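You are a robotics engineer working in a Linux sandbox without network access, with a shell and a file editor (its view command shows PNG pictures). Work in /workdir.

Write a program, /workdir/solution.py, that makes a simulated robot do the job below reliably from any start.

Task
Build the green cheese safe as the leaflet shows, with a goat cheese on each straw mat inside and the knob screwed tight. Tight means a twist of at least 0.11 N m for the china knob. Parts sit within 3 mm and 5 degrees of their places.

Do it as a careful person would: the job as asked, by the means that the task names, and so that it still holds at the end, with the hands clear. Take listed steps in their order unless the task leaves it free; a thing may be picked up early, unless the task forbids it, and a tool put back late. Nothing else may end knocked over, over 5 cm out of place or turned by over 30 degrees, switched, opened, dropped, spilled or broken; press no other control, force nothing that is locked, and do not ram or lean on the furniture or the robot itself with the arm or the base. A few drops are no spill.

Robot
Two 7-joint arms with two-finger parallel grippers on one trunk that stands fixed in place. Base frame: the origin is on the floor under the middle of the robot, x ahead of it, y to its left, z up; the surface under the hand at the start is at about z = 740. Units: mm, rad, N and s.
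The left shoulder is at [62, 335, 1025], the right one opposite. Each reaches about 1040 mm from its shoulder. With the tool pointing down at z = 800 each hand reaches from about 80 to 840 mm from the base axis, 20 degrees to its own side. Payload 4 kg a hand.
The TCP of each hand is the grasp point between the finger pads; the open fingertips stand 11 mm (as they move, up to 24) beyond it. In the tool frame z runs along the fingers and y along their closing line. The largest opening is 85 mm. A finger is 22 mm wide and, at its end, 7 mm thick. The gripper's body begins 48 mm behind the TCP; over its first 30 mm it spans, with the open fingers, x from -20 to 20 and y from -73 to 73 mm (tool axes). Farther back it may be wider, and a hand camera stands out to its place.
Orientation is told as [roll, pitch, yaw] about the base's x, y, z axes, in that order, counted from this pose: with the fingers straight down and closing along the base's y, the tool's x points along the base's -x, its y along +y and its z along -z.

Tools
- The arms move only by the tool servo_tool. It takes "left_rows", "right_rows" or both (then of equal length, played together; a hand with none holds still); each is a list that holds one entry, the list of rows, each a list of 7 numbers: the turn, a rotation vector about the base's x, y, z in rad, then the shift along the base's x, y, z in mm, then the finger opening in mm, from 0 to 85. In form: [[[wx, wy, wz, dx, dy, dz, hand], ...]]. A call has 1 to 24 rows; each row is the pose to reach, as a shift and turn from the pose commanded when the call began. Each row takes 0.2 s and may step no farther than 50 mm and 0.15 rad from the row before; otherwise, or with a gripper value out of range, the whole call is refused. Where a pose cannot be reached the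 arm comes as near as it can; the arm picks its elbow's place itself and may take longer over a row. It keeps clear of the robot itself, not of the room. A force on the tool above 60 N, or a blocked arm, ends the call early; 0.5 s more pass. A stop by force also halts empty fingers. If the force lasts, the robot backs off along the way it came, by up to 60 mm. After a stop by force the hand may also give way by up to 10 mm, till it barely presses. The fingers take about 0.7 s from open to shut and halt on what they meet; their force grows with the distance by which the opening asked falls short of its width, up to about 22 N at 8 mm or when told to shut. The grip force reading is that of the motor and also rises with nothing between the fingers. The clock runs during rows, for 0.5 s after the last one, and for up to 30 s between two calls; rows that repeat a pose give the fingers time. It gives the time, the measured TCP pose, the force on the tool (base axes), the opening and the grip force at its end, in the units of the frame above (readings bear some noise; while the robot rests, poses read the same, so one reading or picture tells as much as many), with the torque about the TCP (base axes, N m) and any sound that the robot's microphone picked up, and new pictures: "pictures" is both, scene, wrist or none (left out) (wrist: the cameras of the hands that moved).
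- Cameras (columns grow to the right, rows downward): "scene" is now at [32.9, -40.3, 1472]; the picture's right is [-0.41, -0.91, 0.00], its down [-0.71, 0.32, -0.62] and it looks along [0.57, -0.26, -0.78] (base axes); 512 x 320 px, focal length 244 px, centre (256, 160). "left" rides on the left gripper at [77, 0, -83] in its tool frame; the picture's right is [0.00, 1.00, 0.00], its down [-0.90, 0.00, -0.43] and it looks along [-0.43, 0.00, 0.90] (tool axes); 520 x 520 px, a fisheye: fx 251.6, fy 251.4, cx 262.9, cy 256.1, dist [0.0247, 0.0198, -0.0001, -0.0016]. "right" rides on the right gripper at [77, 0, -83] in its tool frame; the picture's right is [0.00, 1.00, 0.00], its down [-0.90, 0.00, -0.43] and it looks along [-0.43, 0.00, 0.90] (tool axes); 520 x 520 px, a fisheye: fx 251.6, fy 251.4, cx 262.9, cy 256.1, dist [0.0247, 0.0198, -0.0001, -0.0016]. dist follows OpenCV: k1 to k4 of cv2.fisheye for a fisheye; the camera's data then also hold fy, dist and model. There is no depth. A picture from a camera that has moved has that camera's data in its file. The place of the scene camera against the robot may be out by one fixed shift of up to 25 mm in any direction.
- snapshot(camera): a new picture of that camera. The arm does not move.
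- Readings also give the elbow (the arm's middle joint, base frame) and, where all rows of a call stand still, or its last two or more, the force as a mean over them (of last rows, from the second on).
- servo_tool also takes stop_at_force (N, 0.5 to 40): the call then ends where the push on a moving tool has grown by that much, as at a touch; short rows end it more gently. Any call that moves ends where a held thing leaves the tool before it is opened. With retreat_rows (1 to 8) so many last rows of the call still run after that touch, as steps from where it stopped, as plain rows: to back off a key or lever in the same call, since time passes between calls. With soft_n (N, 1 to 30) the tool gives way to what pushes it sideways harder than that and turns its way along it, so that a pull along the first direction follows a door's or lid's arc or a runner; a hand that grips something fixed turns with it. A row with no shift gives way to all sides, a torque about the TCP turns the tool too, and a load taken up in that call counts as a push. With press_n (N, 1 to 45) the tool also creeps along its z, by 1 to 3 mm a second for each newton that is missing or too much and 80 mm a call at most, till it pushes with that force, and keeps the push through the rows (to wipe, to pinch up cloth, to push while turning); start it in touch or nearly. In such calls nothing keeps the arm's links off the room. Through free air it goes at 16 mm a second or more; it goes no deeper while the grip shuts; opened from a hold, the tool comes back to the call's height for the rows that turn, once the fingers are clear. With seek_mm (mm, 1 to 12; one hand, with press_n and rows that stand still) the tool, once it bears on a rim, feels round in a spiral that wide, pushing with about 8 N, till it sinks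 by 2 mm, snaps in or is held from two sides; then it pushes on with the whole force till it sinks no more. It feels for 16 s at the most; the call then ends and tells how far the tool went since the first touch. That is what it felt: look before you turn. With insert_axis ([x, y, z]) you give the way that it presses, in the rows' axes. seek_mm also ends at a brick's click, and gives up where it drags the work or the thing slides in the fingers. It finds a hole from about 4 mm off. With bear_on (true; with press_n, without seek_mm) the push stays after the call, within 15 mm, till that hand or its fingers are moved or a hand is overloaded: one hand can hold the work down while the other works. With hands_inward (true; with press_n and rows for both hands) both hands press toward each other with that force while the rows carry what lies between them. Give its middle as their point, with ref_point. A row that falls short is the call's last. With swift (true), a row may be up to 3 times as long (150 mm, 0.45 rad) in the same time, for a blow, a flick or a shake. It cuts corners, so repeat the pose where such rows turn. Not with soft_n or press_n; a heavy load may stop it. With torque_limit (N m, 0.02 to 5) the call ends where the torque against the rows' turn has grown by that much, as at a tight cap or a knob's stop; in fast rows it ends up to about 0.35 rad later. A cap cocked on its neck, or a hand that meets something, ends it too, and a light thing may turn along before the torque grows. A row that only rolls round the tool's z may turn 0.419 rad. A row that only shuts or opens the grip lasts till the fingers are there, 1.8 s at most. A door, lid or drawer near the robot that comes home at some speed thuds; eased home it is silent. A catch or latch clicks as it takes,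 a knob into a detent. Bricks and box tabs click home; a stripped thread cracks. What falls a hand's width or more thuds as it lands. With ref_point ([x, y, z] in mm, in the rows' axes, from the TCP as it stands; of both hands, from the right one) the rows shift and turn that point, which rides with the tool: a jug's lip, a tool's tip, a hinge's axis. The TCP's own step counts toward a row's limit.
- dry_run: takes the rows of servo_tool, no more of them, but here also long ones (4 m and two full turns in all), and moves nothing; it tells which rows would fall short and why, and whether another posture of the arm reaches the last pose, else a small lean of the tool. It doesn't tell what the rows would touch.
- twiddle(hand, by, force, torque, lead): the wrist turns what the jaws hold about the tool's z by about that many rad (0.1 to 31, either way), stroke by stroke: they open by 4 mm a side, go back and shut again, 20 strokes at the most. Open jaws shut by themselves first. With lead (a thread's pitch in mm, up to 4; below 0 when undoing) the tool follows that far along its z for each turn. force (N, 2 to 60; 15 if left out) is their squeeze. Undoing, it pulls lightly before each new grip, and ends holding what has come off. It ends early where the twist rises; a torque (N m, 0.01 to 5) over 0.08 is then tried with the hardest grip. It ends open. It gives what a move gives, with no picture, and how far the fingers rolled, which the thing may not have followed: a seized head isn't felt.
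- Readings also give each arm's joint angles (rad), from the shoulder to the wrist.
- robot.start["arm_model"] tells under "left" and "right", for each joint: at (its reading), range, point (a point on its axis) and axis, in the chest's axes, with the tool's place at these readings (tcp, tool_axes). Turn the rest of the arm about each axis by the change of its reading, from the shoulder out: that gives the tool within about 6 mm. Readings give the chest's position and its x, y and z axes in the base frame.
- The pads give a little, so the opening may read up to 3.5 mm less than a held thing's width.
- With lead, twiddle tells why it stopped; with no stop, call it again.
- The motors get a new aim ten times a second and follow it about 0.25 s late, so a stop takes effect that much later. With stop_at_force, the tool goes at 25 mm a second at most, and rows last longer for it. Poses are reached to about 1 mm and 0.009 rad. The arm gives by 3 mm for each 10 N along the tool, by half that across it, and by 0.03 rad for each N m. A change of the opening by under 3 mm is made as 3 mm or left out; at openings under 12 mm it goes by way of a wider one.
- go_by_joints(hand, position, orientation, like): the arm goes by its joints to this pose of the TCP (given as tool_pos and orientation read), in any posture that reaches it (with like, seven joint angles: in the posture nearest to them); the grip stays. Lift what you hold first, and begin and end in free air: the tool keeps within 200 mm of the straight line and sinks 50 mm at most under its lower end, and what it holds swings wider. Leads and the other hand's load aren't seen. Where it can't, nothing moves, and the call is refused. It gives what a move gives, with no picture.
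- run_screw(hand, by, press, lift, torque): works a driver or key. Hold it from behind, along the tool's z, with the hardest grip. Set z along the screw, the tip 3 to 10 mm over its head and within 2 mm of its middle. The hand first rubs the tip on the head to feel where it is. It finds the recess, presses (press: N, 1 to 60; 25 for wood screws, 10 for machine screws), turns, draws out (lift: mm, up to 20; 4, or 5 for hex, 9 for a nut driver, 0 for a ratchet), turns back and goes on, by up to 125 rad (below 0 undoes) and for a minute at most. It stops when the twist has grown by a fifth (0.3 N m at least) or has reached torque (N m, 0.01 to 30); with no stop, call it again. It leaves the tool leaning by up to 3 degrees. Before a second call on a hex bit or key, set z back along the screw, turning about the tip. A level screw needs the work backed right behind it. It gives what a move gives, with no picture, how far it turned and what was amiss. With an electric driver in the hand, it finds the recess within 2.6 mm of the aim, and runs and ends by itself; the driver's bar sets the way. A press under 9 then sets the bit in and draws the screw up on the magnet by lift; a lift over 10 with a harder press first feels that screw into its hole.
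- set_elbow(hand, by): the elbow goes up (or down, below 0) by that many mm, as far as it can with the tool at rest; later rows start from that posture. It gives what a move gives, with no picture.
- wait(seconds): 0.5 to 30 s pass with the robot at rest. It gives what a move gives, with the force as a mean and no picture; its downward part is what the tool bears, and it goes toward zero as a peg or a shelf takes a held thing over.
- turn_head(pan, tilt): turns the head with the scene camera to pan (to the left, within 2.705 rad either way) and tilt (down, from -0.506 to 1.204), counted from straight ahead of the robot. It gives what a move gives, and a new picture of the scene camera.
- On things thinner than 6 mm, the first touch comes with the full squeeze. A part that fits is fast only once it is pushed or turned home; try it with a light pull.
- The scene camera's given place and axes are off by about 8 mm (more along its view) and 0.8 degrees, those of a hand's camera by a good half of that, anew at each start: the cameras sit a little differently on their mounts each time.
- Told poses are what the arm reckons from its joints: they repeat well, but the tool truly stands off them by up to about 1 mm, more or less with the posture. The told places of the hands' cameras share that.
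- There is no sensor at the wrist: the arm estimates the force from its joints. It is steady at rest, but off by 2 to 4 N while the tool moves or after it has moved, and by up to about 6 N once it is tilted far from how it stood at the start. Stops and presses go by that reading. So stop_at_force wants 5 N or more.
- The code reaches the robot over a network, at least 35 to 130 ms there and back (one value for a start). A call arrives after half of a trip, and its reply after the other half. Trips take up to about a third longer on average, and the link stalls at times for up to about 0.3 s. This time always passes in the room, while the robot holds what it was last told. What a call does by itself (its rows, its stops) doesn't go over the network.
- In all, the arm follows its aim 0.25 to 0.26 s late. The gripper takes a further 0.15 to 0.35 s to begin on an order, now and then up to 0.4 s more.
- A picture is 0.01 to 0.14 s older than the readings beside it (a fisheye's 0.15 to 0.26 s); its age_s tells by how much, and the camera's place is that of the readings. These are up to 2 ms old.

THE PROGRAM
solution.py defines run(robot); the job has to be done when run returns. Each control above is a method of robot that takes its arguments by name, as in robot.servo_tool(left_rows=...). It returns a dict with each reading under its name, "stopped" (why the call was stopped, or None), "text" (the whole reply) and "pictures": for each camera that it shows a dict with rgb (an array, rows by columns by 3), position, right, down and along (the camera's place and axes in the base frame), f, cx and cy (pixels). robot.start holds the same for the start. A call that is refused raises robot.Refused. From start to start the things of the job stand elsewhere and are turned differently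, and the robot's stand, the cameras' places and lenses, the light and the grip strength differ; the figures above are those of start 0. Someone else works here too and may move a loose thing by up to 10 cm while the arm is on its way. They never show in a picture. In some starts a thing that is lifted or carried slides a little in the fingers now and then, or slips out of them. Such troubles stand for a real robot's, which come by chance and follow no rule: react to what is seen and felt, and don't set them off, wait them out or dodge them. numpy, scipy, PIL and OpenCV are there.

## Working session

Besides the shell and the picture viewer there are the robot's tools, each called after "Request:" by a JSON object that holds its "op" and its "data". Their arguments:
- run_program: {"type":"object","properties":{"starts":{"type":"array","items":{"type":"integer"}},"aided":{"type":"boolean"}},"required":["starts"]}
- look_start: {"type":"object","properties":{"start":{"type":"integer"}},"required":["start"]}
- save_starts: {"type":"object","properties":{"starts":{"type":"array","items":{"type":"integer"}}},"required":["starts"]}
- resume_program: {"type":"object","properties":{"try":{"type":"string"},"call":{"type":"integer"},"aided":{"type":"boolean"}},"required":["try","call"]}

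Start 0 reads:
time_s: 0.0
left_tool_pos: [458.1, 38.1, 989.3]
left_orientation: [0.005, -0.004, -0.006]
left_contact_force: [0.0, 0.0, 0.0]
left_torque: [0.0, 0.0, 0.0]
left_gripper_width: 85.2
left_finger_force: 0.0
left_joint angles: [0.421, 0.511, -0.346, 1.398, 0.182, 1.264, 2.367]
left_elbow: [247.8, 252.1, 1393.0]
right_tool_pos: [422.8, -341.8, 1096.4]
right_orientation: [0.002, 0.0, -0.002]
right_contact_force: [0.0, 0.0, 0.0]
right_torque: [0.0, 0.0, 0.0]
right_gripper_width: 85.2
right_finger_force: 0.0
right_joint angles: [2.058, -0.642, 1.344, 1.595, 0.627, 1.686, 2.456]
right_elbow: [184.1, -542.9, 1366.1]
chest position: [0.1, 0.0, 1024.9]
chest axes: [[1.0, 0.0, 0.0], [0.0, 1.0, 0.0], [0.0, 0.0, 1.0]]
head pan, tilt: [-0.426, 0.901]
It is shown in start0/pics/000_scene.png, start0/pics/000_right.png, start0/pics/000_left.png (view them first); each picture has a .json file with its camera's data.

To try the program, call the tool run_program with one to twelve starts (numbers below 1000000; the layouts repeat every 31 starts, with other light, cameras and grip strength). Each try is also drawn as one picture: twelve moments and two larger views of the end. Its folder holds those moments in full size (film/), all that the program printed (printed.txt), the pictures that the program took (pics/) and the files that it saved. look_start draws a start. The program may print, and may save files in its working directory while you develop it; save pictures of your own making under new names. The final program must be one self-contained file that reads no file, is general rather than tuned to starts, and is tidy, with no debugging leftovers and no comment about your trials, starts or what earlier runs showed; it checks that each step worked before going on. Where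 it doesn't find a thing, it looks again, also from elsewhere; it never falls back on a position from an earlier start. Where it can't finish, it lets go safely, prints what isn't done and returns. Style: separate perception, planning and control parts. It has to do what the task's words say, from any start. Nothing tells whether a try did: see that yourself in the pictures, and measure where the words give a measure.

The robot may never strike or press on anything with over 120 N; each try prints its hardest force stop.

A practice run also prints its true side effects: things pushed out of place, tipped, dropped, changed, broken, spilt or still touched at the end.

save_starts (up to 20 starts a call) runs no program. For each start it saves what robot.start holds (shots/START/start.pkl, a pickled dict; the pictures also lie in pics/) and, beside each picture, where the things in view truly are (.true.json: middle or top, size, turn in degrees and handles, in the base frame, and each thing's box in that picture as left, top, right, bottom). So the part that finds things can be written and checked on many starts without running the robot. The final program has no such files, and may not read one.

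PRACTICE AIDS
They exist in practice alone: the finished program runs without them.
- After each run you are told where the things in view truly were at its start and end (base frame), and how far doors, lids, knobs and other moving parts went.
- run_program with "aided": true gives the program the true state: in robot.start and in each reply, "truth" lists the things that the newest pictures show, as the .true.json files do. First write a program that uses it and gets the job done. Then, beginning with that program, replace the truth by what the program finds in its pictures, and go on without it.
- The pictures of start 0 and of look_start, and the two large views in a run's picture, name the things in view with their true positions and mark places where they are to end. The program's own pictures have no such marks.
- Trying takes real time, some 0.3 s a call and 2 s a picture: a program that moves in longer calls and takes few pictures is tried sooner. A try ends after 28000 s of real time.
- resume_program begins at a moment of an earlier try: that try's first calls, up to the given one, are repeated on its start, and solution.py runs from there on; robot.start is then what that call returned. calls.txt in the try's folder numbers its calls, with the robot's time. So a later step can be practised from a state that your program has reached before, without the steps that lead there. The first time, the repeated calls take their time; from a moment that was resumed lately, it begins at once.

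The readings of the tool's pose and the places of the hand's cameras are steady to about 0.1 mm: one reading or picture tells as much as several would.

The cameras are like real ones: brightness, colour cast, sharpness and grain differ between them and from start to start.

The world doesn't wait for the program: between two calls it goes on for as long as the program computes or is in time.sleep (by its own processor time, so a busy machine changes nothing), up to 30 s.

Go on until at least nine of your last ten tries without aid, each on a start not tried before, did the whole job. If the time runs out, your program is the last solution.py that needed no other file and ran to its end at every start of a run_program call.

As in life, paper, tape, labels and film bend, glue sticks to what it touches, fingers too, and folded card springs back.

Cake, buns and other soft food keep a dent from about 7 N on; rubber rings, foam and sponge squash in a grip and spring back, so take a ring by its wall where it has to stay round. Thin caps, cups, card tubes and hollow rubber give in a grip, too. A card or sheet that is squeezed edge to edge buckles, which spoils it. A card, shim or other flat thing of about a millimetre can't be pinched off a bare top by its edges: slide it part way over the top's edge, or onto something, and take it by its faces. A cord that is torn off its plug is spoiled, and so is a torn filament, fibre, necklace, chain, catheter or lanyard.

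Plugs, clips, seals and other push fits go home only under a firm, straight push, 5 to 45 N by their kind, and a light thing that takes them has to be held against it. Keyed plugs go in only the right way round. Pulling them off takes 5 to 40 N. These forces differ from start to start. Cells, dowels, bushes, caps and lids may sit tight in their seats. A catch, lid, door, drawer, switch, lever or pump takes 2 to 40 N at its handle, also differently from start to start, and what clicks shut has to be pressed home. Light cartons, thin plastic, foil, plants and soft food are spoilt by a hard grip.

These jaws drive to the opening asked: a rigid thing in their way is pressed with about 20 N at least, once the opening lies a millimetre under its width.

```bash
cd /workdir; ls -laR . | head -60; cat start0/pics/*.json; nproc; free -g; python3 -c "import cv2, scipy, numpy, sys; print(cv2.__version__, scipy.__version__, numpy.__version__, sys.version)"; pip list 2>/dev/null
```

```text
.:
total 16
drwxr-xr-x  4 agent agent 4096 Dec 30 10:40 .
drwxr-xr-x 22 root  root  4096 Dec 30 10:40 ..
drwxr-xr-x  2 agent agent 4096 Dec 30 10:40 pics
drwxr-xr-x  3 agent agent 4096 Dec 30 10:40 start0

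./pics:
total 8
drwxr-xr-x 2 agent agent 4096 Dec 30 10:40 .
drwxr-xr-x 4 agent agent 4096 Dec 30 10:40 ..

./start0:
total 12
drwxr-xr-x 3 agent agent 4096 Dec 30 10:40 .
drwxr-xr-x 4 agent agent 4096 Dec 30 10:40 ..
drwxr-xr-x 2 agent agent 4096 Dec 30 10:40 pics

./start0/pics:
total 1140
drwxr-xr-x 2 agent agent   4096 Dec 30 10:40 .
drwxr-xr-x 3 agent agent   4096 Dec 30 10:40 ..
-rw-r--r-- 1 agent agent    267 Jan  1  1970 000_left.json
-rw-r--r-- 1 agent agent 447110 Jan  1  1970 000_left.png
-rw-r--r-- 1 agent agent    268 Jan  1  1970 000_right.json
-rw-r--r-- 1 agent agent 372179 Jan  1  1970 000_right.png
-rw-r--r-- 1 agent agent    195 Jan  1  1970 000_scene.json
-rw-r--r-- 1 agent agent 323002 Jan  1  1970 000_scene.png
{"position": [381.3, 36.9, 1071.4], "right": [0.006, 1.0, 0.0059], "down": [0.9006, -0.008, 0.4347], "along": [0.4347, 0.0028, -0.9006], "f": 251.6, "cx": 262.9, "cy": 256.1, "fy": 251.4, "dist": [0.0247, 0.0198, -0.0001, -0.0016], "model": "fisheye", "age_s": 0.238}{"position": [346.1, -341.9, 1179.6], "right": [0.0021, 1.0, 0.002], "down": [0.902, -0.0027, 0.4317], "along": [0.4317, 0.0008, -0.902], "f": 251.6, "cx": 262.9, "cy": 256.1, "fy": 251.4, "dist": [0.0247, 0.0198, -0.0001, -0.0016], "model": "fisheye", "age_s": 0.237}{"position": [32.9, -40.3, 1472.0], "right": [-0.4123, -0.911, 0.0], "down": [-0.7135, 0.3229, -0.6218], "along": [0.5665, -0.2564, -0.7832], "f": 243.8, "cx": 256.0, "cy": 160.0, "age_s": 0.107}2
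               total        used        free      shared  buff/cache   available
Mem:               3           0           3           0           0           3
Swap:              0           0           0
4.12.0 1.16.1 2.3.5 3.13.15 (main, Aug  5 2026, 12:25:43) [GCC 15.3.0]
```

View /workdir/start0/pics/000_scene.png

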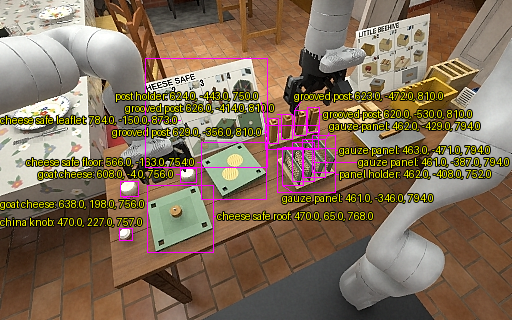

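View /workdir/start0/pics/000_right.png

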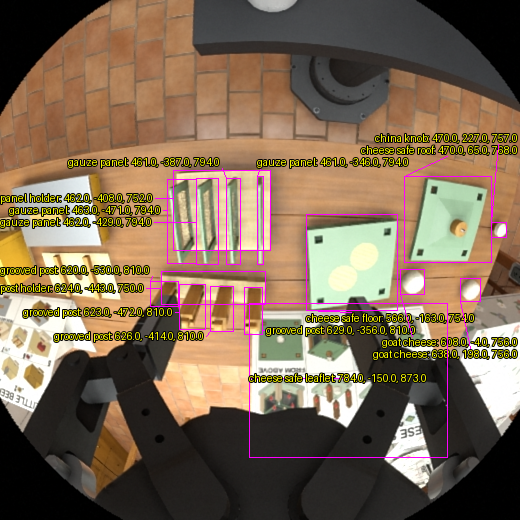

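View /workdir/start0/pics/000_left.png

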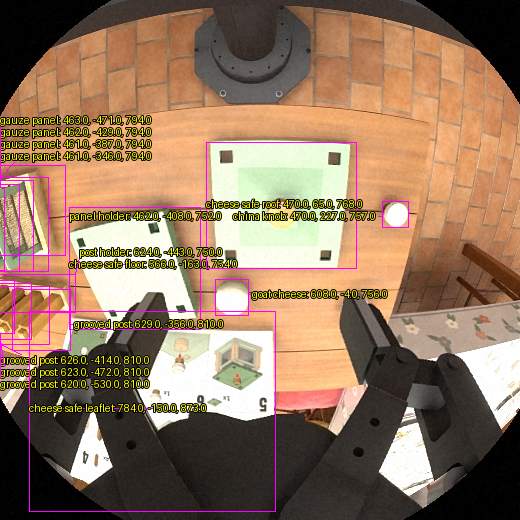

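Request:
{"op": "save_starts", "data": {"starts": [0,1,2,3,4,5,6,7,8,9,10,11,12,13,14,15,16,17,18,19]}}

```text
shots/0: start.pkl, pics/000_scene.true.json, pics/000_right.true.json, pics/000_left.true.json
shots/1: start.pkl, pics/000_scene.true.json, pics/000_right.true.json, pics/000_left.true.json
shots/2: start.pkl, pics/000_scene.true.json, pics/000_right.true.json, pics/000_left.true.json
shots/3: start.pkl, pics/000_scene.true.json, pics/000_right.true.json, pics/000_left.true.json
shots/4: start.pkl, pics/000_scene.true.json, pics/000_right.true.json, pics/000_left.true.json
shots/5: start.pkl, pics/000_scene.true.json, pics/000_right.true.json, pics/000_left.true.json
shots/6: start.pkl, pics/000_scene.true.json, pics/000_right.true.json, pics/000_left.true.json
shots/7: start.pkl, pics/000_scene.true.json, pics/000_right.true.json, pics/000_left.true.json
shots/8: start.pkl, pics/000_scene.true.json, pics/000_right.true.json, pics/000_left.true.json
shots/9: start.pkl, pics/000_scene.true.json, pics/000_right.true.json, pics/000_left.true.json
shots/10: start.pkl, pics/000_scene.true.json, pics/000_right.true.json, pics/000_left.true.json
shots/11: start.pkl, pics/000_scene.true.json, pics/000_right.true.json, pics/000_left.true.json
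shots/12: start.pkl, pics/000_scene.true.json, pics/000_right.true.json, pics/000_left.true.json
shots/13: start.pkl, pics/000_scene.true.json, pics/000_right.true.json, pics/000_left.true.json
shots/14: start.pkl, pics/000_scene.true.json, pics/000_right.true.json, pics/000_left.true.json
shots/15: start.pkl, pics/000_scene.true.json, pics/000_right.true.json, pics/000_left.true.json
shots/16: start.pkl, pics/000_scene.true.json, pics/000_right.true.json, pics/000_left.true.json
shots/17: start.pkl, pics/000_scene.true.json, pics/000_right.true.json, pics/000_left.true.json
shots/18: start.pkl, pics/000_scene.true.json, pics/000_right.true.json, pics/000_left.true.json
shots/19: start.pkl, pics/000_scene.true.json, pics/000_right.true.json, pics/000_left.true.json
```

Request:
{"op": "look_start", "data": {"start": 1}}

```text
time_s: 0.0
left_tool_pos: [413.9, 200.3, 1073.8]
left_orientation: [0.0, -0.002, 0.0]
left_contact_force: [0.0, 0.0, 0.0]
left_torque: [0.0, 0.0, 0.0]
left_gripper_width: 85.3
left_finger_force: 0.0
left_joint angles: [-0.082, 0.197, -0.529, 1.578, 0.101, 1.391, 2.686]
left_elbow: [138.0, 342.9, 1437.9]
right_tool_pos: [512.1, -181.4, 1033.5]
right_orientation: [0.0, 0.002, -0.002]
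right_contact_force: [0.0, 0.0, 0.0]
right_torque: [0.0, 0.0, 0.0]
right_gripper_width: 85.3
right_finger_force: 0.1
right_joint angles: [-0.159, 0.532, -0.805, 1.353, 0.379, 1.415, 2.506]
right_elbow: [266.0, -370.0, 1390.1]
chest position: [-0.0, -0.1, 1024.9]
chest axes: [[1.0, 0.0, 0.0], [0.0, 1.0, 0.0], [0.0, 0.0, 1.0]]
head pan, tilt: [-0.005, 0.92]
pictures: runs/002_start1/pics/000_scene.png, runs/002_start1/pics/000_right.png, runs/002_start1/pics/000_left.png
```

```bash
cd /workdir; ls . shots shots/0 shots/0/pics runs; cat shots/0/pics/000_scene.true.json; echo; cat shots/0/pics/000_right.true.json; echo; python3 -c "
import pickle
d=pickle.load(open('shots/0/start.pkl','rb'))
for k,v in d.items():
    if k=='pictures':
        for c,p in v.items(): print(c,{a:(b if a!='rgb' else b.shape) for a,b in p.items()})
    else: print(repr(k),v)
"
```

```text
.:
pics
runs
shots
start0

runs:
002_start1

shots:
0
1
10
11
12
13
14
15
16
17
18
19
2
3
4
5
6
7
8
9

shots/0:
pics
start.pkl

shots/0/pics:
000_left.json
000_left.png
000_left.true.json
000_right.json
000_right.png
000_right.true.json
000_scene.json
000_scene.png
000_scene.true.json
{"time_s": 0.0, "things": [{"name": "cheese safe floor", "centre": [566.0, -163.0, 754.0], "size": [176.0, 176.0, 28.0], "yaw": -82.0, "tilt": 0, "foot_top_z": [740.0, 768.0], "box": [201, 142, 266, 199]}, {"name": "grooved post", "centre": [629.0, -356.0, 810.0], "size": [26.0, 26.0, 128.0], "yaw": -93.0, "tilt": 0, "foot_top_z": [746.0, 874.0], "box": [268, 118, 278, 143]}, {"name": "gauze panel", "centre": [461.0, -346.0, 794.0], "size": [119.0, 6.0, 99.0], "yaw": 1.0, "tilt": 0, "foot_top_z": [745.0, 844.0], "box": [282, 147, 303, 185]}, {"name": "grooved post", "centre": [626.0, -414.0, 810.0], "size": [26.0, 26.0, 128.0], "yaw":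 -93.0, "tilt": 0, "foot_top_z": [746.0, 874.0], "box": [281, 114, 292, 139]}, {"name": "gauze panel", "centre": [461.0, -387.0, 794.0], "size": [119.0, 6.0, 99.0], "yaw": 1.0, "tilt": 0, "foot_top_z": [745.0, 844.0], "box": [292, 142, 314, 181]}, {"name": "grooved post", "centre": [623.0, -472.0, 810.0], "size": [26.0, 26.0, 128.0], "yaw": -3.0, "tilt": 0, "foot_top_z": [746.0, 874.0], "box": [294, 110, 306, 135]}, {"name": "gauze panel", "centre": [462.0, -429.0, 794.0], "size": [119.0, 6.0, 99.0], "yaw": 1.0, "tilt": 0, "foot_top_z": [745.0, 844.0], "box": [302, 139, 325, 177]}, {"name": "grooved post", "centre": [620.0, -530.0, 810.0], "size": [26.0, 26.0, 128.0], "yaw": -3.0, "tilt": 0, "foot_top_z": [746.0, 874.0], "box": [307, 107, 319, 132]}, {"name": "gauze panel", "centre": [463.0, -471.0, 794.0], "size": [119.0, 6.0, 99.0], "yaw": 1.0, "tilt": 0, "foot_top_z": [745.0, 844.0], "box": [312, 135, 335, 172]}, {"name": "goat cheese", "centre": [608.0, -4.0, 756.0], "size": [50.0, 50.0, 32.0], "yaw": -23.0, "tilt": 0, "foot_top_z": [740.0, 772.0], "box": [180, 168, 196, 182]}, {"name": "goat cheese", "centre": [638.0, 198.0, 756.0], "size": [50.0, 50.0, 32.0], "yaw": 38.0, "tilt": 0, "foot_top_z": [740.0, 772.0], "box": [120, 181, 138, 196]}, {"name": "cheese safe roof", "centre": [470.0, 65.0, 768.0], "size": [176.0, 176.0, 57.0], "yaw": -90.0, "tilt": 0, "foot_top_z": [740.0, 797.0], "box": [147, 185, 213, 252]}, {"name": "china knob", "centre": [470.0, 227.0, 757.0], "size": [33.0, 33.0, 34.0], "yaw": -16.0, "tilt": 0, "foot_top_z": [740.0, 774.0], "box": [119, 228, 132, 240]}, {"name": "panel holder", "centre": [462.0, -408.0, 752.0], "size": [160.0, 144.0, 24.0], "yaw": -89.0, "tilt": 0, "foot_top_z": [740.0, 764.0], "box": [277, 148, 335, 192]}, {"name": "cheese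 safe leaflet", "centre": [784.0, -150.0, 873.0], "size": [420.0, 193.0, 265.0], "yaw": -90.0, "tilt": 0, "foot_top_z": [740.0, 1005.0], "box": [145, 58, 267, 167]}, {"name": "post holder", "centre": [624.0, -443.0, 750.0], "size": [216.0, 52.0, 20.0], "yaw": -93.0, "tilt": 0, "foot_top_z": [740.0, 760.0], "box": [265, 125, 318, 149]}]}
{"time_s": 0.0, "things": [{"name": "cheese safe floor", "centre": [566.0, -163.0, 754.0], "size": [176.0, 176.0, 28.0], "yaw": -82.0, "tilt": 0, "foot_top_z": [740.0, 768.0], "box": [306, 214, 397, 310]}, {"name": "grooved post", "centre": [629.0, -356.0, 810.0], "size": [26.0, 26.0, 128.0], "yaw": -93.0, "tilt": 0, "foot_top_z": [746.0, 874.0], "box": [244, 287, 262, 334]}, {"name": "gauze panel", "centre": [461.0, -346.0, 794.0], "size": [119.0, 6.0, 99.0], "yaw": 1.0, "tilt": 0, "foot_top_z": [745.0, 844.0], "box": [257, 176, 263, 264]}, {"name": "grooved post", "centre": [626.0, -414.0, 810.0], "size": [26.0, 26.0, 128.0], "yaw": -93.0, "tilt": 0, "foot_top_z": [746.0, 874.0], "box": [210, 286, 233, 331]}, {"name": "gauze panel", "centre": [461.0, -387.0, 794.0], "size": [119.0, 6.0, 99.0], "yaw": 1.0, "tilt": 0, "foot_top_z": [745.0, 844.0], "box": [226, 178, 240, 264]}, {"name": "grooved post", "centre": [623.0, -472.0, 810.0], "size": [26.0, 26.0, 128.0], "yaw": -3.0, "tilt": 0, "foot_top_z": [746.0, 874.0], "box": [179, 284, 205, 329]}, {"name": "gauze panel", "centre": [462.0, -429.0, 794.0], "size": [119.0, 6.0, 99.0], "yaw": 1.0, "tilt": 0, "foot_top_z": [745.0, 844.0], "box": [196, 178, 218, 264]}, {"name": "grooved post", "centre": [620.0, -530.0, 810.0], "size": [26.0, 26.0, 128.0], "yaw": -3.0, "tilt": 0, "foot_top_z": [746.0, 874.0], "box": [150, 281, 178, 306]}, {"name": "gauze panel", "centre": [463.0, -471.0, 794.0], "size":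 [119.0, 6.0, 99.0], "yaw": 1.0, "tilt": 0, "foot_top_z": [745.0, 844.0], "box": [167, 179, 196, 263]}, {"name": "goat cheese", "centre": [608.0, -4.0, 756.0], "size": [50.0, 50.0, 32.0], "yaw": -23.0, "tilt": 0, "foot_top_z": [740.0, 772.0], "box": [400, 269, 424, 294]}, {"name": "goat cheese", "centre": [638.0, 198.0, 756.0], "size": [50.0, 50.0, 32.0], "yaw": 38.0, "tilt": 0, "foot_top_z": [740.0, 772.0], "box": [460, 278, 480, 301]}, {"name": "cheese safe roof", "centre": [470.0, 65.0, 768.0], "size": [176.0, 176.0, 57.0], "yaw": -90.0, "tilt": 0, "foot_top_z": [740.0, 797.0], "box": [404, 176, 491, 262]}, {"name": "china knob", "centre": [470.0, 227.0, 757.0], "size": [33.0, 33.0, 34.0], "yaw": -16.0, "tilt": 0, "foot_top_z": [740.0, 774.0], "box": [491, 222, 506, 237]}, {"name": "panel holder", "centre": [462.0, -408.0, 752.0], "size": [160.0, 144.0, 24.0], "yaw": -89.0, "tilt": 0, "foot_top_z": [740.0, 764.0], "box": [173, 170, 270, 250]}, {"name": "cheese safe leaflet", "centre": [784.0, -150.0, 873.0], "size": [420.0, 193.0, 265.0], "yaw": -90.0, "tilt": 0, "foot_top_z": [740.0, 1005.0], "box": [249, 303, 447, 457]}, {"name": "post holder", "centre": [624.0, -443.0, 750.0], "size": [216.0, 52.0, 20.0], "yaw": -93.0, "tilt": 0, "foot_top_z": [740.0, 760.0], "box": [161, 271, 265, 304]}]}
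'stopped' None
'text' time_s: 0.0
left_tool_pos: [458.1, 38.1, 989.3]
left_orientation: [0.005, -0.004, -0.006]
left_contact_force: [0.0, 0.0, 0.0]
left_torque: [0.0, 0.0, 0.0]
left_gripper_width: 85.2
left_finger_force: 0.0
left_joint angles: [0.421, 0.511, -0.346, 1.398, 0.182, 1.264, 2.367]
left_elbow: [247.8, 252.1, 1393.0]
right_tool_pos: [422.8, -341.8, 1096.4]
right_orientation: [0.002, 0.0, -0.002]
right_contact_force: [0.0, 0.0, 0.0]
right_torque: [0.0, 0.0, 0.0]
right_gripper_width: 85.2
right_finger_force: 0.0
right_joint angles: [2.058, -0.642, 1.344, 1.595, 0.627, 1.686, 2.456]
right_elbow: [184.1, -542.9, 1366.1]
chest position: [0.1, 0.0, 1024.9]
chest axes: [[1.0, 0.0, 0.0], [0.0, 1.0, 0.0], [0.0, 0.0, 1.0]]
head pan, tilt: [-0.426, 0.901]
'time_s' 0.0
'left_tool_pos' [458.1, 38.1, 989.3]
'left_orientation' [0.005, -0.004, -0.006]
'left_contact_force' [0.0, 0.0, 0.0]
'left_torque' [0.0, 0.0, 0.0]
'left_gripper_width' 85.2
'left_finger_force' 0.0
'left_joint angles' [0.421, 0.511, -0.346, 1.398, 0.182, 1.264, 2.367]
'left_elbow' [247.8, 252.1, 1393.0]
'right_tool_pos' [422.8, -341.8, 1096.4]
'right_orientation' [0.002, 0.0, -0.002]
'right_contact_force' [0.0, 0.0, 0.0]
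'right_torque' [0.0, 0.0, 0.0]
'right_gripper_width' 85.2
'right_finger_force' 0.0
'right_joint angles' [2.058, -0.642, 1.344, 1.595, 0.627, 1.686, 2.456]
'right_elbow' [184.1, -542.9, 1366.1]
'chest position' [0.1, 0.0, 1024.9]
'chest axes' [[1.0, 0.0, 0.0], [0.0, 1.0, 0.0], [0.0, 0.0, 1.0]]
'head pan, tilt' [-0.426, 0.901]
scene {'position': array([  32.9,  -40.3, 1472. ]), 'right': array([-0.4123, -0.911 ,  0.    ]), 'down': array([-0.7135,  0.3229, -0.6218]), 'along': array([ 0.5665, -0.2564, -0.7832]), 'f': 243.8, 'cx': 256.0, 'cy': 160.0, 'age_s': 0.107, 'rgb': (320, 512, 3)}
right {'position': array([ 346.1, -341.9, 1179.6]), 'right': array([0.0021, 1.    , 0.002 ]), 'down': array([ 0.902 , -0.0027,  0.4317]), 'along': array([ 4.317e-01,  8.000e-04, -9.020e-01]), 'f': 251.6, 'cx': 262.9, 'cy': 256.1, 'fy': 251.4, 'dist': array([ 0.0247,  0.0198, -0.0001, -0.0016]), 'model': 'fisheye', 'age_s': 0.237, 'rgb': (520, 520, 3)}
left {'position': array([ 381.3,   36.9, 1071.4]), 'right': array([0.006 , 1.    , 0.0059]), 'down': array([ 0.9006, -0.008 ,  0.4347]), 'along': array([ 0.4347,  0.0028, -0.9006]), 'f': 251.6, 'cx': 262.9, 'cy': 256.1, 'fy': 251.4, 'dist': array([ 0.0247,  0.0198, -0.0001, -0.0016]), 'model': 'fisheye', 'age_s': 0.238, 'rgb': (520, 520, 3)}
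'arm_model' {'left': {'at': [0.4215, 0.51068, -0.3454, 1.39801, 0.18117, 1.26414, 2.36632], 'range': [[-3.05433, 3.05433], [-2.19911, 2.19911], [-3.05433, 3.05433], [0.03491, 2.53073], [-3.05433, 3.05433], [-2.04204, 2.04204], [-3.05433, 3.05433]], 'point': [[60.0, 330.0, -128.4], [62.2, 334.9, 0.0], [158.6, 298.7, 183.5], [248.3, 251.9, 368.1], [385.5, 107.6, 306.0], [457.2, 36.6, 273.9], [457.7, 37.3, 106.5]], 'axis': [[0.0, 0.0, -1.0], [0.4091, 0.9125, 0.0], [0.446, -0.2, 0.8724], [0.6545, 0.7377, -0.1655], [0.6781, -0.6696, -0.303], [0.7041, 0.7101, 0.0064], [0.0037, 0.0053, -1.0]], 'slides': [False, False, False, False, False, False, False], 'tcp': [458.2, 38.1, -35.6], 'tool_axes': [[-1.0, 0.0059, -0.0036], [0.0058, 1.0, 0.0053], [0.0037, 0.0053, -1.0]]}, 'right': {'at': [2.05687, -0.64158, 1.34321, 1.59453, 0.62657, 1.68581, 2.4555], 'range': [[-3.05433, 3.05433], [-2.19911, 2.19911], [-3.05433, 3.05433], [0.03491, 2.53073], [-3.05433, 3.05433], [-2.04204, 2.04204], [-3.05433, 3.05433]], 'point': [[60.0, -330.0, -128.4], [64.8, -327.5, 0.0], [129.2, -435.8, 168.5], [184.4, -543.4, 340.8], [341.3, -408.9, 368.7], [422.8, -342.3, 381.0], [422.8, -342.0, 213.5]], 'axis': [[0.0, 0.0, 1.0], [-0.8841, -0.4672, 0.0], [-0.2796, 0.5292, -0.8011], [-0.5642, 0.5846, 0.5831], [-0.77, -0.6274, -0.1161], [-0.6317, 0.7752, 0.0008], [-0.0004, -0.0014, 1.0]], 'slides': [False, False, False, False, False, False, False], 'tcp': [422.8, -341.8, 71.5], 'tool_axes': [[-1.0, 0.0022, -0.0004], [0.0022, 1.0, 0.0014], [0.0004, 0.0014, -1.0]]}}
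```

View /workdir/runs/002_start1/pics/000_scene.png

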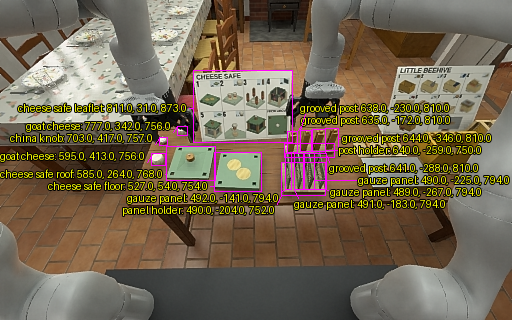

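Request:
{"op": "save_starts", "data": {"starts": [20,21,22,23,24,25,26,27,28,29,30]}}

```text
shots/20: start.pkl, pics/000_scene.true.json, pics/000_right.true.json, pics/000_left.true.json
shots/21: start.pkl, pics/000_scene.true.json, pics/000_right.true.json, pics/000_left.true.json
shots/22: start.pkl, pics/000_scene.true.json, pics/000_right.true.json, pics/000_left.true.json
shots/23: start.pkl, pics/000_scene.true.json, pics/000_right.true.json, pics/000_left.true.json
shots/24: start.pkl, pics/000_scene.true.json, pics/000_right.true.json, pics/000_left.true.json
shots/25: start.pkl, pics/000_scene.true.json, pics/000_right.true.json, pics/000_left.true.json
shots/26: start.pkl, pics/000_scene.true.json, pics/000_right.true.json, pics/000_left.true.json
shots/27: start.pkl, pics/000_scene.true.json, pics/000_right.true.json, pics/000_left.true.json
shots/28: start.pkl, pics/000_scene.true.json, pics/000_right.true.json, pics/000_left.true.json
shots/29: start.pkl, pics/000_scene.true.json, pics/000_right.true.json, pics/000_left.true.json
shots/30: start.pkl, pics/000_scene.true.json, pics/000_right.true.json, pics/000_left.true.json
```

```bash
cd /workdir; cat > lay.py <<'E'
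import json,pickle,glob,sys
for s in range(31):
    try: d=pickle.load(open(f'shots/{s}/start.pkl','rb'))
    except: continue
    T={}
    for c in ('scene','left','right'):
        for t in json.load(open(f'shots/{s}/pics/000_{c}.true.json'))['things']:
            T[(t['name'],tuple(t['centre']))]=t
    print('==',s,'L',d['left_tool_pos'],'R',d['right_tool_pos'],d['head pan, tilt'],d['chest position'])
    from collections import defaultdict
    G=defaultdict(list)
    for (n,c),t in T.items(): G[n].append(t)
    for n in sorted(G):
        print('   ',n,G[n][0]['size'],' '.join(f"({t['centre'][0]:.0f},{t['centre'][1]:.0f},{t['centre'][2]:.0f}|{t['yaw']:.0f})" for t in G[n]))
E
python3 lay.py | head -150
```

```text
== 0 L [458.1, 38.1, 989.3] R [422.8, -341.8, 1096.4] [-0.426, 0.901] [0.1, 0.0, 1024.9]
    cheese safe floor [176.0, 176.0, 28.0] (566,-163,754|-82)
    cheese safe leaflet [420.0, 193.0, 265.0] (784,-150,873|-90)
    cheese safe roof [176.0, 176.0, 57.0] (470,65,768|-90)
    china knob [33.0, 33.0, 34.0] (470,227,757|-16)
    gauze panel [119.0, 6.0, 99.0] (461,-346,794|1) (461,-387,794|1) (462,-429,794|1) (463,-471,794|1)
    goat cheese [50.0, 50.0, 32.0] (608,-4,756|-23) (638,198,756|38)
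    grooved post [26.0, 26.0, 128.0] (629,-356,810|-93) (626,-414,810|-93) (623,-472,810|-3) (620,-530,810|-3)
    panel holder [160.0, 144.0, 24.0] (462,-408,752|-89)
    post holder [216.0, 52.0, 20.0] (624,-443,750|-93)
== 1 L [413.9, 200.3, 1073.8] R [512.1, -181.4, 1033.5] [-0.005, 0.92] [-0.0, -0.1, 1024.9]
    cheese safe floor [176.0, 176.0, 28.0] (527,54,754|177)
    cheese safe leaflet [420.0, 193.0, 265.0] (811,31,873|-88)
    cheese safe roof [176.0, 176.0, 57.0] (585,264,768|-92)
    china knob [33.0, 33.0, 34.0] (703,417,757|-69)
    gauze panel [119.0, 6.0, 99.0] (492,-141,794|-1) (491,-183,794|-1) (490,-225,794|-1) (489,-267,794|-1)
    goat cheese [50.0, 50.0, 32.0] (777,342,756|-175) (595,413,756|14)
    grooved post [26.0, 26.0, 128.0] (635,-172,810|-87) (638,-230,810|-87) (641,-288,810|3) (644,-346,810|3)
    panel holder [160.0, 144.0, 24.0] (490,-204,752|-91)
    post holder [216.0, 52.0, 20.0] (640,-259,750|-87)
== 2 L [443.9, 121.0, 1049.2] R [462.3, -285.3, 1090.4] [-0.075, 0.843] [0.0, -0.1, 1024.7]
    cheese safe floor [176.0, 176.0, 28.0] (647,-93,754|-73)
    cheese safe roof [176.0, 176.0, 57.0] (605,141,768|88)
    china knob [33.0, 33.0, 34.0] (743,289,757|-105)
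    gauze panel [119.0, 6.0, 99.0] (610,-280,794|-10) (603,-322,794|-10) (596,-363,794|-10) (589,-405,794|-10)
    goat cheese [50.0, 50.0, 32.0] (875,239,756|125) (766,165,756|55)
    grooved post [26.0, 26.0, 128.0] (743,-316,810|-79) (753,-373,810|-79) (764,-430,810|11) (775,-487,810|11)
    panel holder [160.0, 144.0, 24.0] (600,-342,752|-100)
== 3 L [544.6, 311.2, 990.9] R [426.1, -174.9, 1089.3] [0.099, 0.937] [-0.1, -0.1, 1024.8]
    cheese safe floor [176.0, 176.0, 28.0] (457,44,754|96)
    cheese safe leaflet [420.0, 193.0, 265.0] (767,-67,873|-91)
    cheese safe roof [176.0, 176.0, 57.0] (548,303,768|-77)
    china knob [33.0, 33.0, 34.0] (708,429,757|156)
    gauze panel [119.0, 6.0, 99.0] (451,-98,794|2) (452,-140,794|2) (453,-182,794|2) (454,-224,794|2)
    goat cheese [50.0, 50.0, 32.0] (612,100,756|-72) (757,330,756|30)
    grooved post [26.0, 26.0, 128.0] (613,-152,810|-86) (616,-210,810|-86) (620,-268,810|4) (624,-326,810|4)
    panel holder [160.0, 144.0, 24.0] (452,-161,752|-88)
    post holder [216.0, 52.0, 20.0] (618,-239,750|-86)
== 4 L [489.3, 238.2, 1025.3] R [504.9, -199.3, 1028.3] [0.068, 0.93] [-0.1, -0.0, 1024.7]
    cheese safe floor [176.0, 176.0, 28.0] (514,39,754|-99)
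    cheese safe leaflet [420.0, 193.0, 265.0] (773,-6,873|-91)
    cheese safe roof [176.0, 176.0, 57.0] (475,294,768|-87)
    china knob [33.0, 33.0, 34.0] (490,438,757|-126)
    gauze panel [119.0, 6.0, 99.0] (442,-125,794|9) (448,-167,794|9) (455,-208,794|9) (461,-250,794|9)
    goat cheese [50.0, 50.0, 32.0] (746,292,756|-142) (623,365,756|28)
    grooved post [26.0, 26.0, 128.0] (612,-163,810|-96) (606,-221,810|-96) (600,-279,810|-6) (594,-336,810|-6)
    panel holder [160.0, 144.0, 24.0] (452,-188,752|-81)
    post holder [216.0, 52.0, 20.0] (603,-250,750|-96)
== 5 L [486.7, 240.3, 996.9] R [432.1, -157.4, 1079.8] [-0.028, 0.955] [0.0, -0.1, 1024.8]
    cheese safe floor [176.0, 176.0, 28.0] (588,47,754|-92)
    cheese safe leaflet [420.0, 193.0, 265.0] (828,-5,873|-93)
    cheese safe roof [176.0, 176.0, 57.0] (506,285,768|-83)
    china knob [33.0, 33.0, 34.0] (674,218,757|124)
    gauze panel [119.0, 6.0, 99.0] (498,-138,794|13) (507,-179,794|13) (517,-220,794|13) (527,-261,794|13)
    goat cheese [50.0, 50.0, 32.0] (653,317,756|109) (834,282,756|29)
    grooved post [26.0, 26.0, 128.0] (671,-95,810|-95) (666,-153,810|-95) (661,-211,810|-5) (656,-269,810|-5)
    panel holder [160.0, 144.0, 24.0] (512,-199,752|-77)
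    post holder [216.0, 52.0, 20.0] (663,-182,750|-95)
== 6 L [435.1, 148.5, 1093.9] R [471.6, -270.6, 1012.4] [-0.126, 0.915] [-0.0, -0.0, 1024.7]
    cheese safe floor [176.0, 176.0, 28.0] (611,-80,754|-91)
    cheese safe roof [176.0, 176.0, 57.0] (508,151,768|100)
    china knob [33.0, 33.0, 34.0] (703,329,757|-78)
    gauze panel [119.0, 6.0, 99.0] (505,-244,794|5) (509,-286,794|5) (512,-328,794|5) (516,-370,794|5)
    goat cheese [50.0, 50.0, 32.0] (836,240,756|-156) (675,141,756|33)
    grooved post [26.0, 26.0, 128.0] (690,-219,810|-93) (688,-277,810|-93) (685,-335,810|-3) (682,-393,810|-3)
    panel holder [160.0, 144.0, 24.0] (510,-307,752|-85)
    post holder [216.0, 52.0, 20.0] (686,-306,750|-93)
== 7 L [514.9, 173.9, 1018.2] R [469.5, -273.6, 1023.3] [0.0, 0.862] [0.1, 0.1, 1024.9]
    cheese safe floor [176.0, 176.0, 28.0] (593,-62,754|91)
    cheese safe roof [176.0, 176.0, 57.0] (558,163,768|-88)
    china knob [33.0, 33.0, 34.0] (729,72,757|-31)
    gauze panel [119.0, 6.0, 99.0] (542,-220,794|26) (560,-258,794|26) (579,-295,794|26) (597,-333,794|26)
    goat cheese [50.0, 50.0, 32.0] (708,184,756|-128) (901,250,756|-169)
    grooved post [26.0, 26.0, 128.0] (711,-209,810|-89) (712,-267,810|-89) (714,-324,810|1) (715,-382,810|1)
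    panel holder [160.0, 144.0, 24.0] (569,-276,752|-64)
    post holder [216.0, 52.0, 20.0] (713,-296,750|-89)
== 8 L [487.0, 240.7, 1060.0] R [305.4, -575.8, 1084.9] [0.098, 0.922] [-0.1, 0.1, 1024.8]
    cheese safe floor [176.0, 176.0, 28.0] (588,-17,754|-86)
    cheese safe roof [176.0, 176.0, 57.0] (535,222,768|75)
    china knob [33.0, 33.0, 34.0] (713,305,757|-161)
    gauze panel [119.0, 6.0, 99.0] (524,-198,794|-10) (517,-239,794|-10) (509,-280,794|-10) (502,-322,794|-10)
    goat cheese [50.0, 50.0, 32.0] (690,157,756|-164) (783,262,756|-1)
    grooved post [26.0, 26.0, 128.0] (655,-173,810|-83) (662,-231,810|-83) (669,-288,810|7) (676,-346,810|7)
    hive roof [241.0, 143.0, 57.0] (498,-635,768|-90)
== 9 L [520.1, 156.9, 1036.3] R [486.7, -241.6, 1046.3] [-0.084, 0.925] [0.0, -0.1, 1024.9]
    cheese safe floor [176.0, 176.0, 28.0] (529,-93,754|17)
    cheese safe leaflet [420.0, 193.0, 265.0] (834,-100,873|-90)
    cheese safe roof [176.0, 176.0, 57.0] (531,136,768|-87)
    china knob [33.0, 33.0, 34.0] (773,277,757|48)
    gauze panel [119.0, 6.0, 99.0] (538,-247,794|-1) (537,-289,794|-1) (536,-331,794|-1) (535,-373,794|-1)
    goat cheese [50.0, 50.0, 32.0] (681,78,756|-46) (689,196,756|32)
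    grooved post [26.0, 26.0, 128.0] (684,-307,810|-87) (688,-365,810|-87) (692,-423,810|3) (695,-481,810|3)
    panel holder [160.0, 144.0, 24.0] (537,-310,752|-91)
    post holder [216.0, 52.0, 20.0] (690,-394,750|-87)
== 10 L [436.7, 144.1, 1046.4] R [481.0, -253.2, 1037.5] [-0.007, 0.881] [0.1, -0.1, 1024.6]
    cheese safe floor [176.0, 176.0, 28.0] (653,-1,754|-13)
    cheese safe roof [176.0, 176.0, 57.0] (548,262,768|-107)
    china knob [33.0, 33.0, 34.0] (660,409,757|154)
    gauze panel [119.0, 6.0, 99.0] (597,-205,794|-2) (595,-247,794|-2) (594,-289,794|-2) (592,-331,794|-2)
    goat cheese [50.0, 50.0, 32.0] (736,168,756|105) (710,321,756|-153)
    grooved post [26.0, 26.0, 128.0] (735,-186,810|-94) (730,-244,810|-94) (726,-302,810|-4) (722,-360,810|-4)
    panel holder [160.0, 144.0, 24.0] (595,-268,752|-92)
    post holder [216.0, 52.0, 20.0] (728,-273,750|-94)
== 11 L [501.0, 210.7, 1003.0] R [443.4, -122.4, 1052.3] [-0.002, 0.935] [0.1, -0.1, 1024.8]
    cheese safe floor [176.0, 176.0, 28.0] (521,45,754|30)
    cheese safe leaflet [420.0, 193.0, 265.0] (839,30,873|-90)
    cheese safe roof [176.0, 176.0, 57.0] (516,299,768|16)
    china knob [33.0, 33.0, 34.0] (672,299,757|-60)
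    gauze panel [119.0, 6.0, 99.0] (538,-144,794|-27) (519,-182,794|-27) (500,-219,794|-27) (482,-257,794|-27)
    goat cheese [50.0, 50.0, 32.0] (779,352,756|114) (688,170,756|-98)
    grooved post [26.0, 26.0, 128.0] (673,-167,810|-91) (671,-225,810|-91) (670,-283,810|-1) (668,-341,810|-1)
    panel holder [160.0, 144.0, 24.0] (510,-201,752|-117)
    post holder [216.0, 52.0, 20.0] (671,-254,750|-91)
== 12 L [501.6, 209.8, 1037.1] R [369.4, -686.1, 1043.0] [-0.038, 0.906] [-0.0, 0.0, 1024.9]
    cheese safe floor [176.0, 176.0, 28.0] (575,-102,754|157)
    cheese safe roof [176.0, 176.0, 57.0] (556,126,768|1)
    china knob [33.0, 33.0, 34.0] (580,261,757|78)
    gauze panel [119.0, 6.0, 99.0] (584,-267,794|-2) (583,-309,794|-2) (582,-351,794|-2) (580,-393,794|-2)
    goat cheese [50.0, 50.0, 32.0] (776,250,756|96) (723,89,756|179)
    grooved post [26.0, 26.0, 128.0] (697,-256,810|-90) (697,-314,810|-90) (697,-372,810|0) (698,-430,810|0)
    hive roof [241.0, 143.0, 57.0] (548,-735,768|-90)
== 13 L [499.6, 212.7, 1013.3] R [515.4, -171.8, 1006.6] [0.101, 0.951] [-0.1, -0.3, 1024.6]
    cheese safe floor [176.0, 176.0, 28.0] (512,-21,754|-82)
    cheese safe leaflet [420.0, 193.0, 265.0] (781,-18,873|-89)
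    cheese safe roof [176.0, 176.0, 57.0] (459,239,768|-94)
    china knob [33.0, 33.0, 34.0] (725,322,757|-175)
    gauze panel [119.0, 6.0, 99.0] (481,-191,794|-18) (467,-231,794|-18) (454,-271,794|-18) (441,-311,794|-18)
    goat cheese [50.0, 50.0, 32.0] (610,168,756|-33) (605,369,756|134)
    grooved post [26.0, 26.0, 128.0] (629,-171,810|-91) (628,-229,810|-91) (627,-287,810|-1) (626,-345,810|-1)
    panel holder [160.0, 144.0, 24.0] (461,-251,752|-108)
    post holder [216.0, 52.0, 20.0] (627,-258,750|-91)
== 14 L [425.5, 174.3, 1094.2] R [489.9, -235.1, 1000.7] [-0.096, 0.85] [-0.0, 0.1, 1024.9]
    cheese safe floor [176.0, 176.0, 28.0] (699,-30,754|-111)
    cheese safe roof [176.0, 176.0, 57.0] (582,219,768|-176)
    china knob [33.0, 33.0, 34.0] (853,303,757|99)
    gauze panel [119.0, 6.0, 99.0] (613,-209,794|-4) (611,-251,794|-4) (608,-293,794|-4) (605,-335,794|-4)
    goat cheese [50.0, 50.0, 32.0] (535,65,756|-119) (747,242,756|-46)
    grooved post [26.0, 26.0, 128.0] (742,-207,810|-77) (754,-264,810|-77) (767,-320,810|13) (780,-377,810|13)
    panel holder [160.0, 144.0, 24.0] (609,-272,752|-94)
    post holder [216.0, 52.0, 20.0] (761,-292,750|-77)
== 15 L [447.5, 108.2, 1062.7] R [443.0, -314.3, 1067.2] [-0.126, 0.85] [0.0, 0.0, 1024.8]
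    cheese safe floor [176.0, 176.0, 28.0] (625,-143,754|83)
    cheese safe roof [176.0, 176.0, 57.0] (612,63,768|-89)
    china knob [33.0, 33.0, 34.0] (796,212,757|87)
    gauze panel [119.0, 6.0, 99.0] (599,-287,794|2) (601,-329,794|2) (602,-371,794|2) (603,-413,794|2)
    goat cheese [50.0, 50.0, 32.0] (723,205,756|-82) (760,55,756|-100)
    grooved post [26.0, 26.0, 128.0] (750,-293,810|-93) (746,-351,810|-93) (743,-409,810|-3) (740,-466,810|-3)
    panel holder [160.0, 144.0, 24.0] (601,-350,752|-88)
    post holder [216.0, 52.0, 20.0] (745,-380,750|-93)
== 16 L [423.7, 179.7, 1088.5] R [500.0, -212.8, 1052.2] [0.08, 0.923] [-0.1, 0.0, 1024.8]
```

```bash
cd /workdir; python3 lay.py | sed -n '150,400p' | grep -v "holder" | awk '{gsub(/\[[0-9., ]*\] \(/,"("); print}' | cut -c1-140
```

```text
== 16 L [423.7, 179.7, 1088.5] R [500.0, -212.8, 1052.2] [0.08, 0.923] [-0.1, 0.0, 1024.8]
    cheese safe floor (573,14,754|-95)
    cheese safe roof (531,219,768|-91)
    china knob (680,202,757|-44)
    gauze panel (549,-168,794|-7) (544,-210,794|-7) (538,-252,794|-7) (533,-293,794|-7)
    goat cheese (742,355,756|-68) (638,360,756|114)
    grooved post (671,-176,810|-89) (672,-234,810|-89) (673,-292,810|1) (675,-350,810|1)
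== 17 L [427.7, 169.4, 1083.1] R [466.9, -278.1, 1051.3] [0.021, 0.859] [-0.1, -0.2, 1024.9]
    cheese safe floor (649,-48,754|-89)
    cheese safe roof (609,207,768|-85)
    china knob (559,336,757|176)
    gauze panel (589,-237,794|0) (589,-279,794|0) (589,-321,794|0) (589,-363,794|0)
    goat cheese (765,98,756|22) (791,237,756|-25)
    grooved post (750,-195,810|-91) (749,-253,810|-91) (749,-311,810|-1) (748,-369,810|-1)
== 18 L [440.1, 133.2, 1055.0] R [500.0, -213.6, 1028.2] [-0.194, 0.988] [0.1, 0.0, 1024.8]
    cheese safe floor (511,-67,754|-9)
    cheese safe leaflet (776,-101,873|-90)
    cheese safe roof (508,152,768|-169)
    china knob (441,321,757|-15)
    gauze panel (452,-230,794|2) (454,-272,794|2) (456,-314,794|2) (458,-356,794|2)
    goat cheese (543,308,756|-8) (622,326,756|-22)
    grooved post (583,-254,810|-89) (584,-312,810|-89) (585,-370,810|1) (586,-428,810|1)
== 19 L [511.2, 183.8, 1023.9] R [489.9, -235.7, 992.5] [-0.195, 0.972] [0.1, -0.0, 1024.8]
    cheese safe floor (524,-102,754|3)
    cheese safe leaflet (772,-76,873|-89)
    cheese safe roof (486,99,768|-91)
    china knob (396,249,757|111)
    gauze panel (492,-268,794|-1) (491,-310,794|-1) (490,-352,794|-1) (490,-394,794|-1)
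    goat cheese (693,229,756|80) (562,253,756|22)
    grooved post (625,-256,810|-93) (622,-314,810|-93) (619,-372,810|-3) (615,-429,810|-3)
== 20 L [516.5, 168.9, 1011.4] R [488.2, -239.0, 1012.2] [0.061, 0.81] [0.1, -0.1, 1024.6]
    cheese safe floor (710,-74,754|-94)
    cheese safe roof (605,153,768|-79)
    china knob (616,318,757|57)
    gauze panel (613,-246,794|-7) (608,-288,794|-7) (603,-329,794|-7) (598,-371,794|-7)
    goat cheese (784,95,756|-94) (859,293,756|-56)
    grooved post (739,-223,810|-93) (736,-281,810|-93) (733,-339,810|-3) (729,-397,810|-3)
== 21 L [496.3, 221.8, 1036.2] R [495.5, -223.4, 1049.8] [0.086, 0.991] [0.2, -0.0, 1024.7]
    cheese safe floor (534,-1,754|93)
    cheese safe leaflet (789,-23,873|-90)
    cheese safe roof (444,254,768|87)
    china knob (588,369,757|6)
    gauze panel (467,-168,794|-13) (457,-209,794|-13) (448,-250,794|-13) (438,-291,794|-13)
    goat cheese (392,46,756|29) (624,293,756|-119)
    grooved post (621,-155,810|-83) (628,-213,810|-83) (634,-271,810|7) (641,-328,810|7)
== 22 L [443.0, 122.7, 1047.8] R [452.8, -301.0, 1056.4] [-0.072, 0.878] [-0.0, -0.1, 1024.9]
    cheese safe floor (607,-59,754|-85)
    cheese safe roof (572,147,768|-91)
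    china knob (799,254,757|-56)
    gauze panel (564,-232,794|11) (572,-274,794|11) (580,-315,794|11) (588,-356,794|11)
    goat cheese (735,105,756|-124) (525,295,756|52)
    grooved post (712,-235,810|-89) (712,-293,810|-89) (713,-351,810|1) (714,-409,810|1)
== 23 L [430.8, 161.3, 1059.6] R [469.5, -273.8, 1014.6] [-0.133, 0.897] [0.1, 0.0, 1024.9]
    cheese safe floor (529,-118,754|176)
    cheese safe leaflet (837,-110,873|-90)
    cheese safe roof (585,105,768|-171)
    china knob (639,266,757|118)
    gauze panel (535,-288,794|-13) (525,-328,794|-13) (515,-369,794|-13) (506,-410,794|-13)
    goat cheese (793,267,756|147) (463,258,756|-172)
    grooved post (685,-267,810|-95) (680,-325,810|-95) (675,-383,810|-5) (670,-441,810|-5)
== 24 L [442.1, 126.7, 1086.4] R [496.3, -222.4, 1036.0] [-0.072, 0.906] [-0.1, -0.1, 1024.8]
    cheese safe floor (542,-50,754|7)
    cheese safe leaflet (836,-28,873|-90)
    cheese safe roof (528,155,768|-88)
    china knob (680,172,757|45)
    gauze panel (547,-226,794|-33) (524,-261,794|-33) (501,-296,794|-33) (478,-331,794|-33)
    goat cheese (787,300,756|118) (674,293,756|-150)
    grooved post (693,-183,810|-91) (693,-241,810|-91) (692,-299,810|-1) (691,-357,810|-1)
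== 25 L [512.3, 181.7, 1046.7] R [494.0, -227.0, 1020.8] [0.033, 0.935] [0.0, 0.0, 1024.8]
    cheese safe floor (581,37,754|-84)
    cheese safe leaflet (833,-3,873|-92)
    cheese safe roof (535,355,768|92)
    china knob (487,176,757|-21)
    gauze panel (507,-113,794|-2) (506,-155,794|-2) (505,-197,794|-2) (504,-239,794|-2)
    goat cheese (432,16,756|66) (697,272,756|-176)
    grooved post (635,-144,810|-86) (640,-202,810|-86) (644,-260,810|4) (649,-318,810|4)
== 26 L [454.6, 69.9, 1073.9] R [444.1, -313.8, 1047.0] [-0.138, 0.848] [-0.1, -0.1, 1025.0]
    cheese safe floor (634,-117,754|-96)
    cheese safe roof (573,90,768|0)
    china knob (757,211,757|-151)
    gauze panel (541,-268,794|19) (555,-308,794|19) (568,-348,794|19) (582,-388,794|19)
    goat cheese (731,31,756|-83) (727,129,756|-95)
    grooved post (745,-268,810|-92) (743,-326,810|-92) (741,-384,810|-2) (740,-442,810|-2)
== 27 L [443.8, 121.5, 1090.9] R [385.9, -673.0, 1031.1] [-0.042, 0.754] [-0.1, -0.1, 1024.8]
    cheese safe floor (652,-7,754|-97)
    cheese safe roof (655,198,768|91)
    china knob (839,318,757|-47)
    crown board (710,-635,750|-90)
    gauze panel (566,-194,794|-8) (560,-236,794|-8) (554,-277,794|-8) (549,-319,794|-8)
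    goat cheese (488,30,756|158) (917,275,756|-123)
    grooved post (739,-202,810|-103) (727,-259,810|-103) (714,-315,810|-13) (701,-372,810|-13)
    hive roof (548,-635,768|-90)
    mating hive body (627,-900,790|-90)
== 28 L [475.0, 262.5, 1016.9] R [505.1, -200.6, 1039.5] [-0.18, 0.81] [-0.1, 0.1, 1024.8]
    cheese safe floor (604,3,754|0)
    cheese safe roof (558,220,768|-177)
    china knob (763,336,757|49)
    gauze panel (577,-199,794|3) (579,-240,794|3) (581,-282,794|3) (583,-324,794|3)
    goat cheese (801,259,756|-152) (710,146,756|28)
    grooved post (732,-141,810|-100) (722,-198,810|-100) (712,-255,810|-10) (702,-312,810|-10)
== 29 L [502.6, 207.0, 1056.4] R [495.4, -223.5, 995.7] [-0.056, 0.874] [0.2, 0.1, 1024.8]
    cheese safe floor (571,-69,754|11)
    cheese safe roof (574,218,768|-82)
    china knob (739,58,757|46)
    gauze panel (576,-224,794|11) (584,-265,794|11) (592,-306,794|11) (600,-347,794|11)
    goat cheese (806,226,756|99) (724,251,756|-158)
    grooved post (743,-162,810|-97) (735,-220,810|-97) (728,-277,810|-7) (721,-335,810|-7)
== 30 L [419.8, 187.5, 1067.7] R [432.3, -621.1, 1049.5] [0.175, 0.834] [-0.1, 0.1, 1024.9]
    cheese safe floor (613,35,754|-87)
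    cheese safe roof (499,249,768|-93)
    china knob (733,348,757|-142)
    crown board (660,-585,750|-90)
    gauze panel (498,-136,794|17) (510,-176,794|17) (523,-216,794|17) (535,-256,794|17)
    goat cheese (665,360,756|-83) (770,426,756|-21)
    grooved post (683,-139,810|-93) (680,-197,810|-93) (676,-255,810|-3) (673,-313,810|-3)
    hive roof (498,-585,768|-90)
    mating hive body (577,-850,790|-90)
```

```bash
cd /workdir; mkdir -p v; python3 -c "
from PIL import Image
ims=[Image.open(f'shots/{s}/pics/000_scene.png').convert('RGB') for s in (1,2,8,12,14,20)]
W=Image.new('RGB',(1536,1440))
for i,m in enumerate(ims): W.paste(m.resize((768,480),Image.LANCZOS),((i%2)*768,(i//2)*480))
W.save('v/a.png')
"
```

```text
(no output)
```

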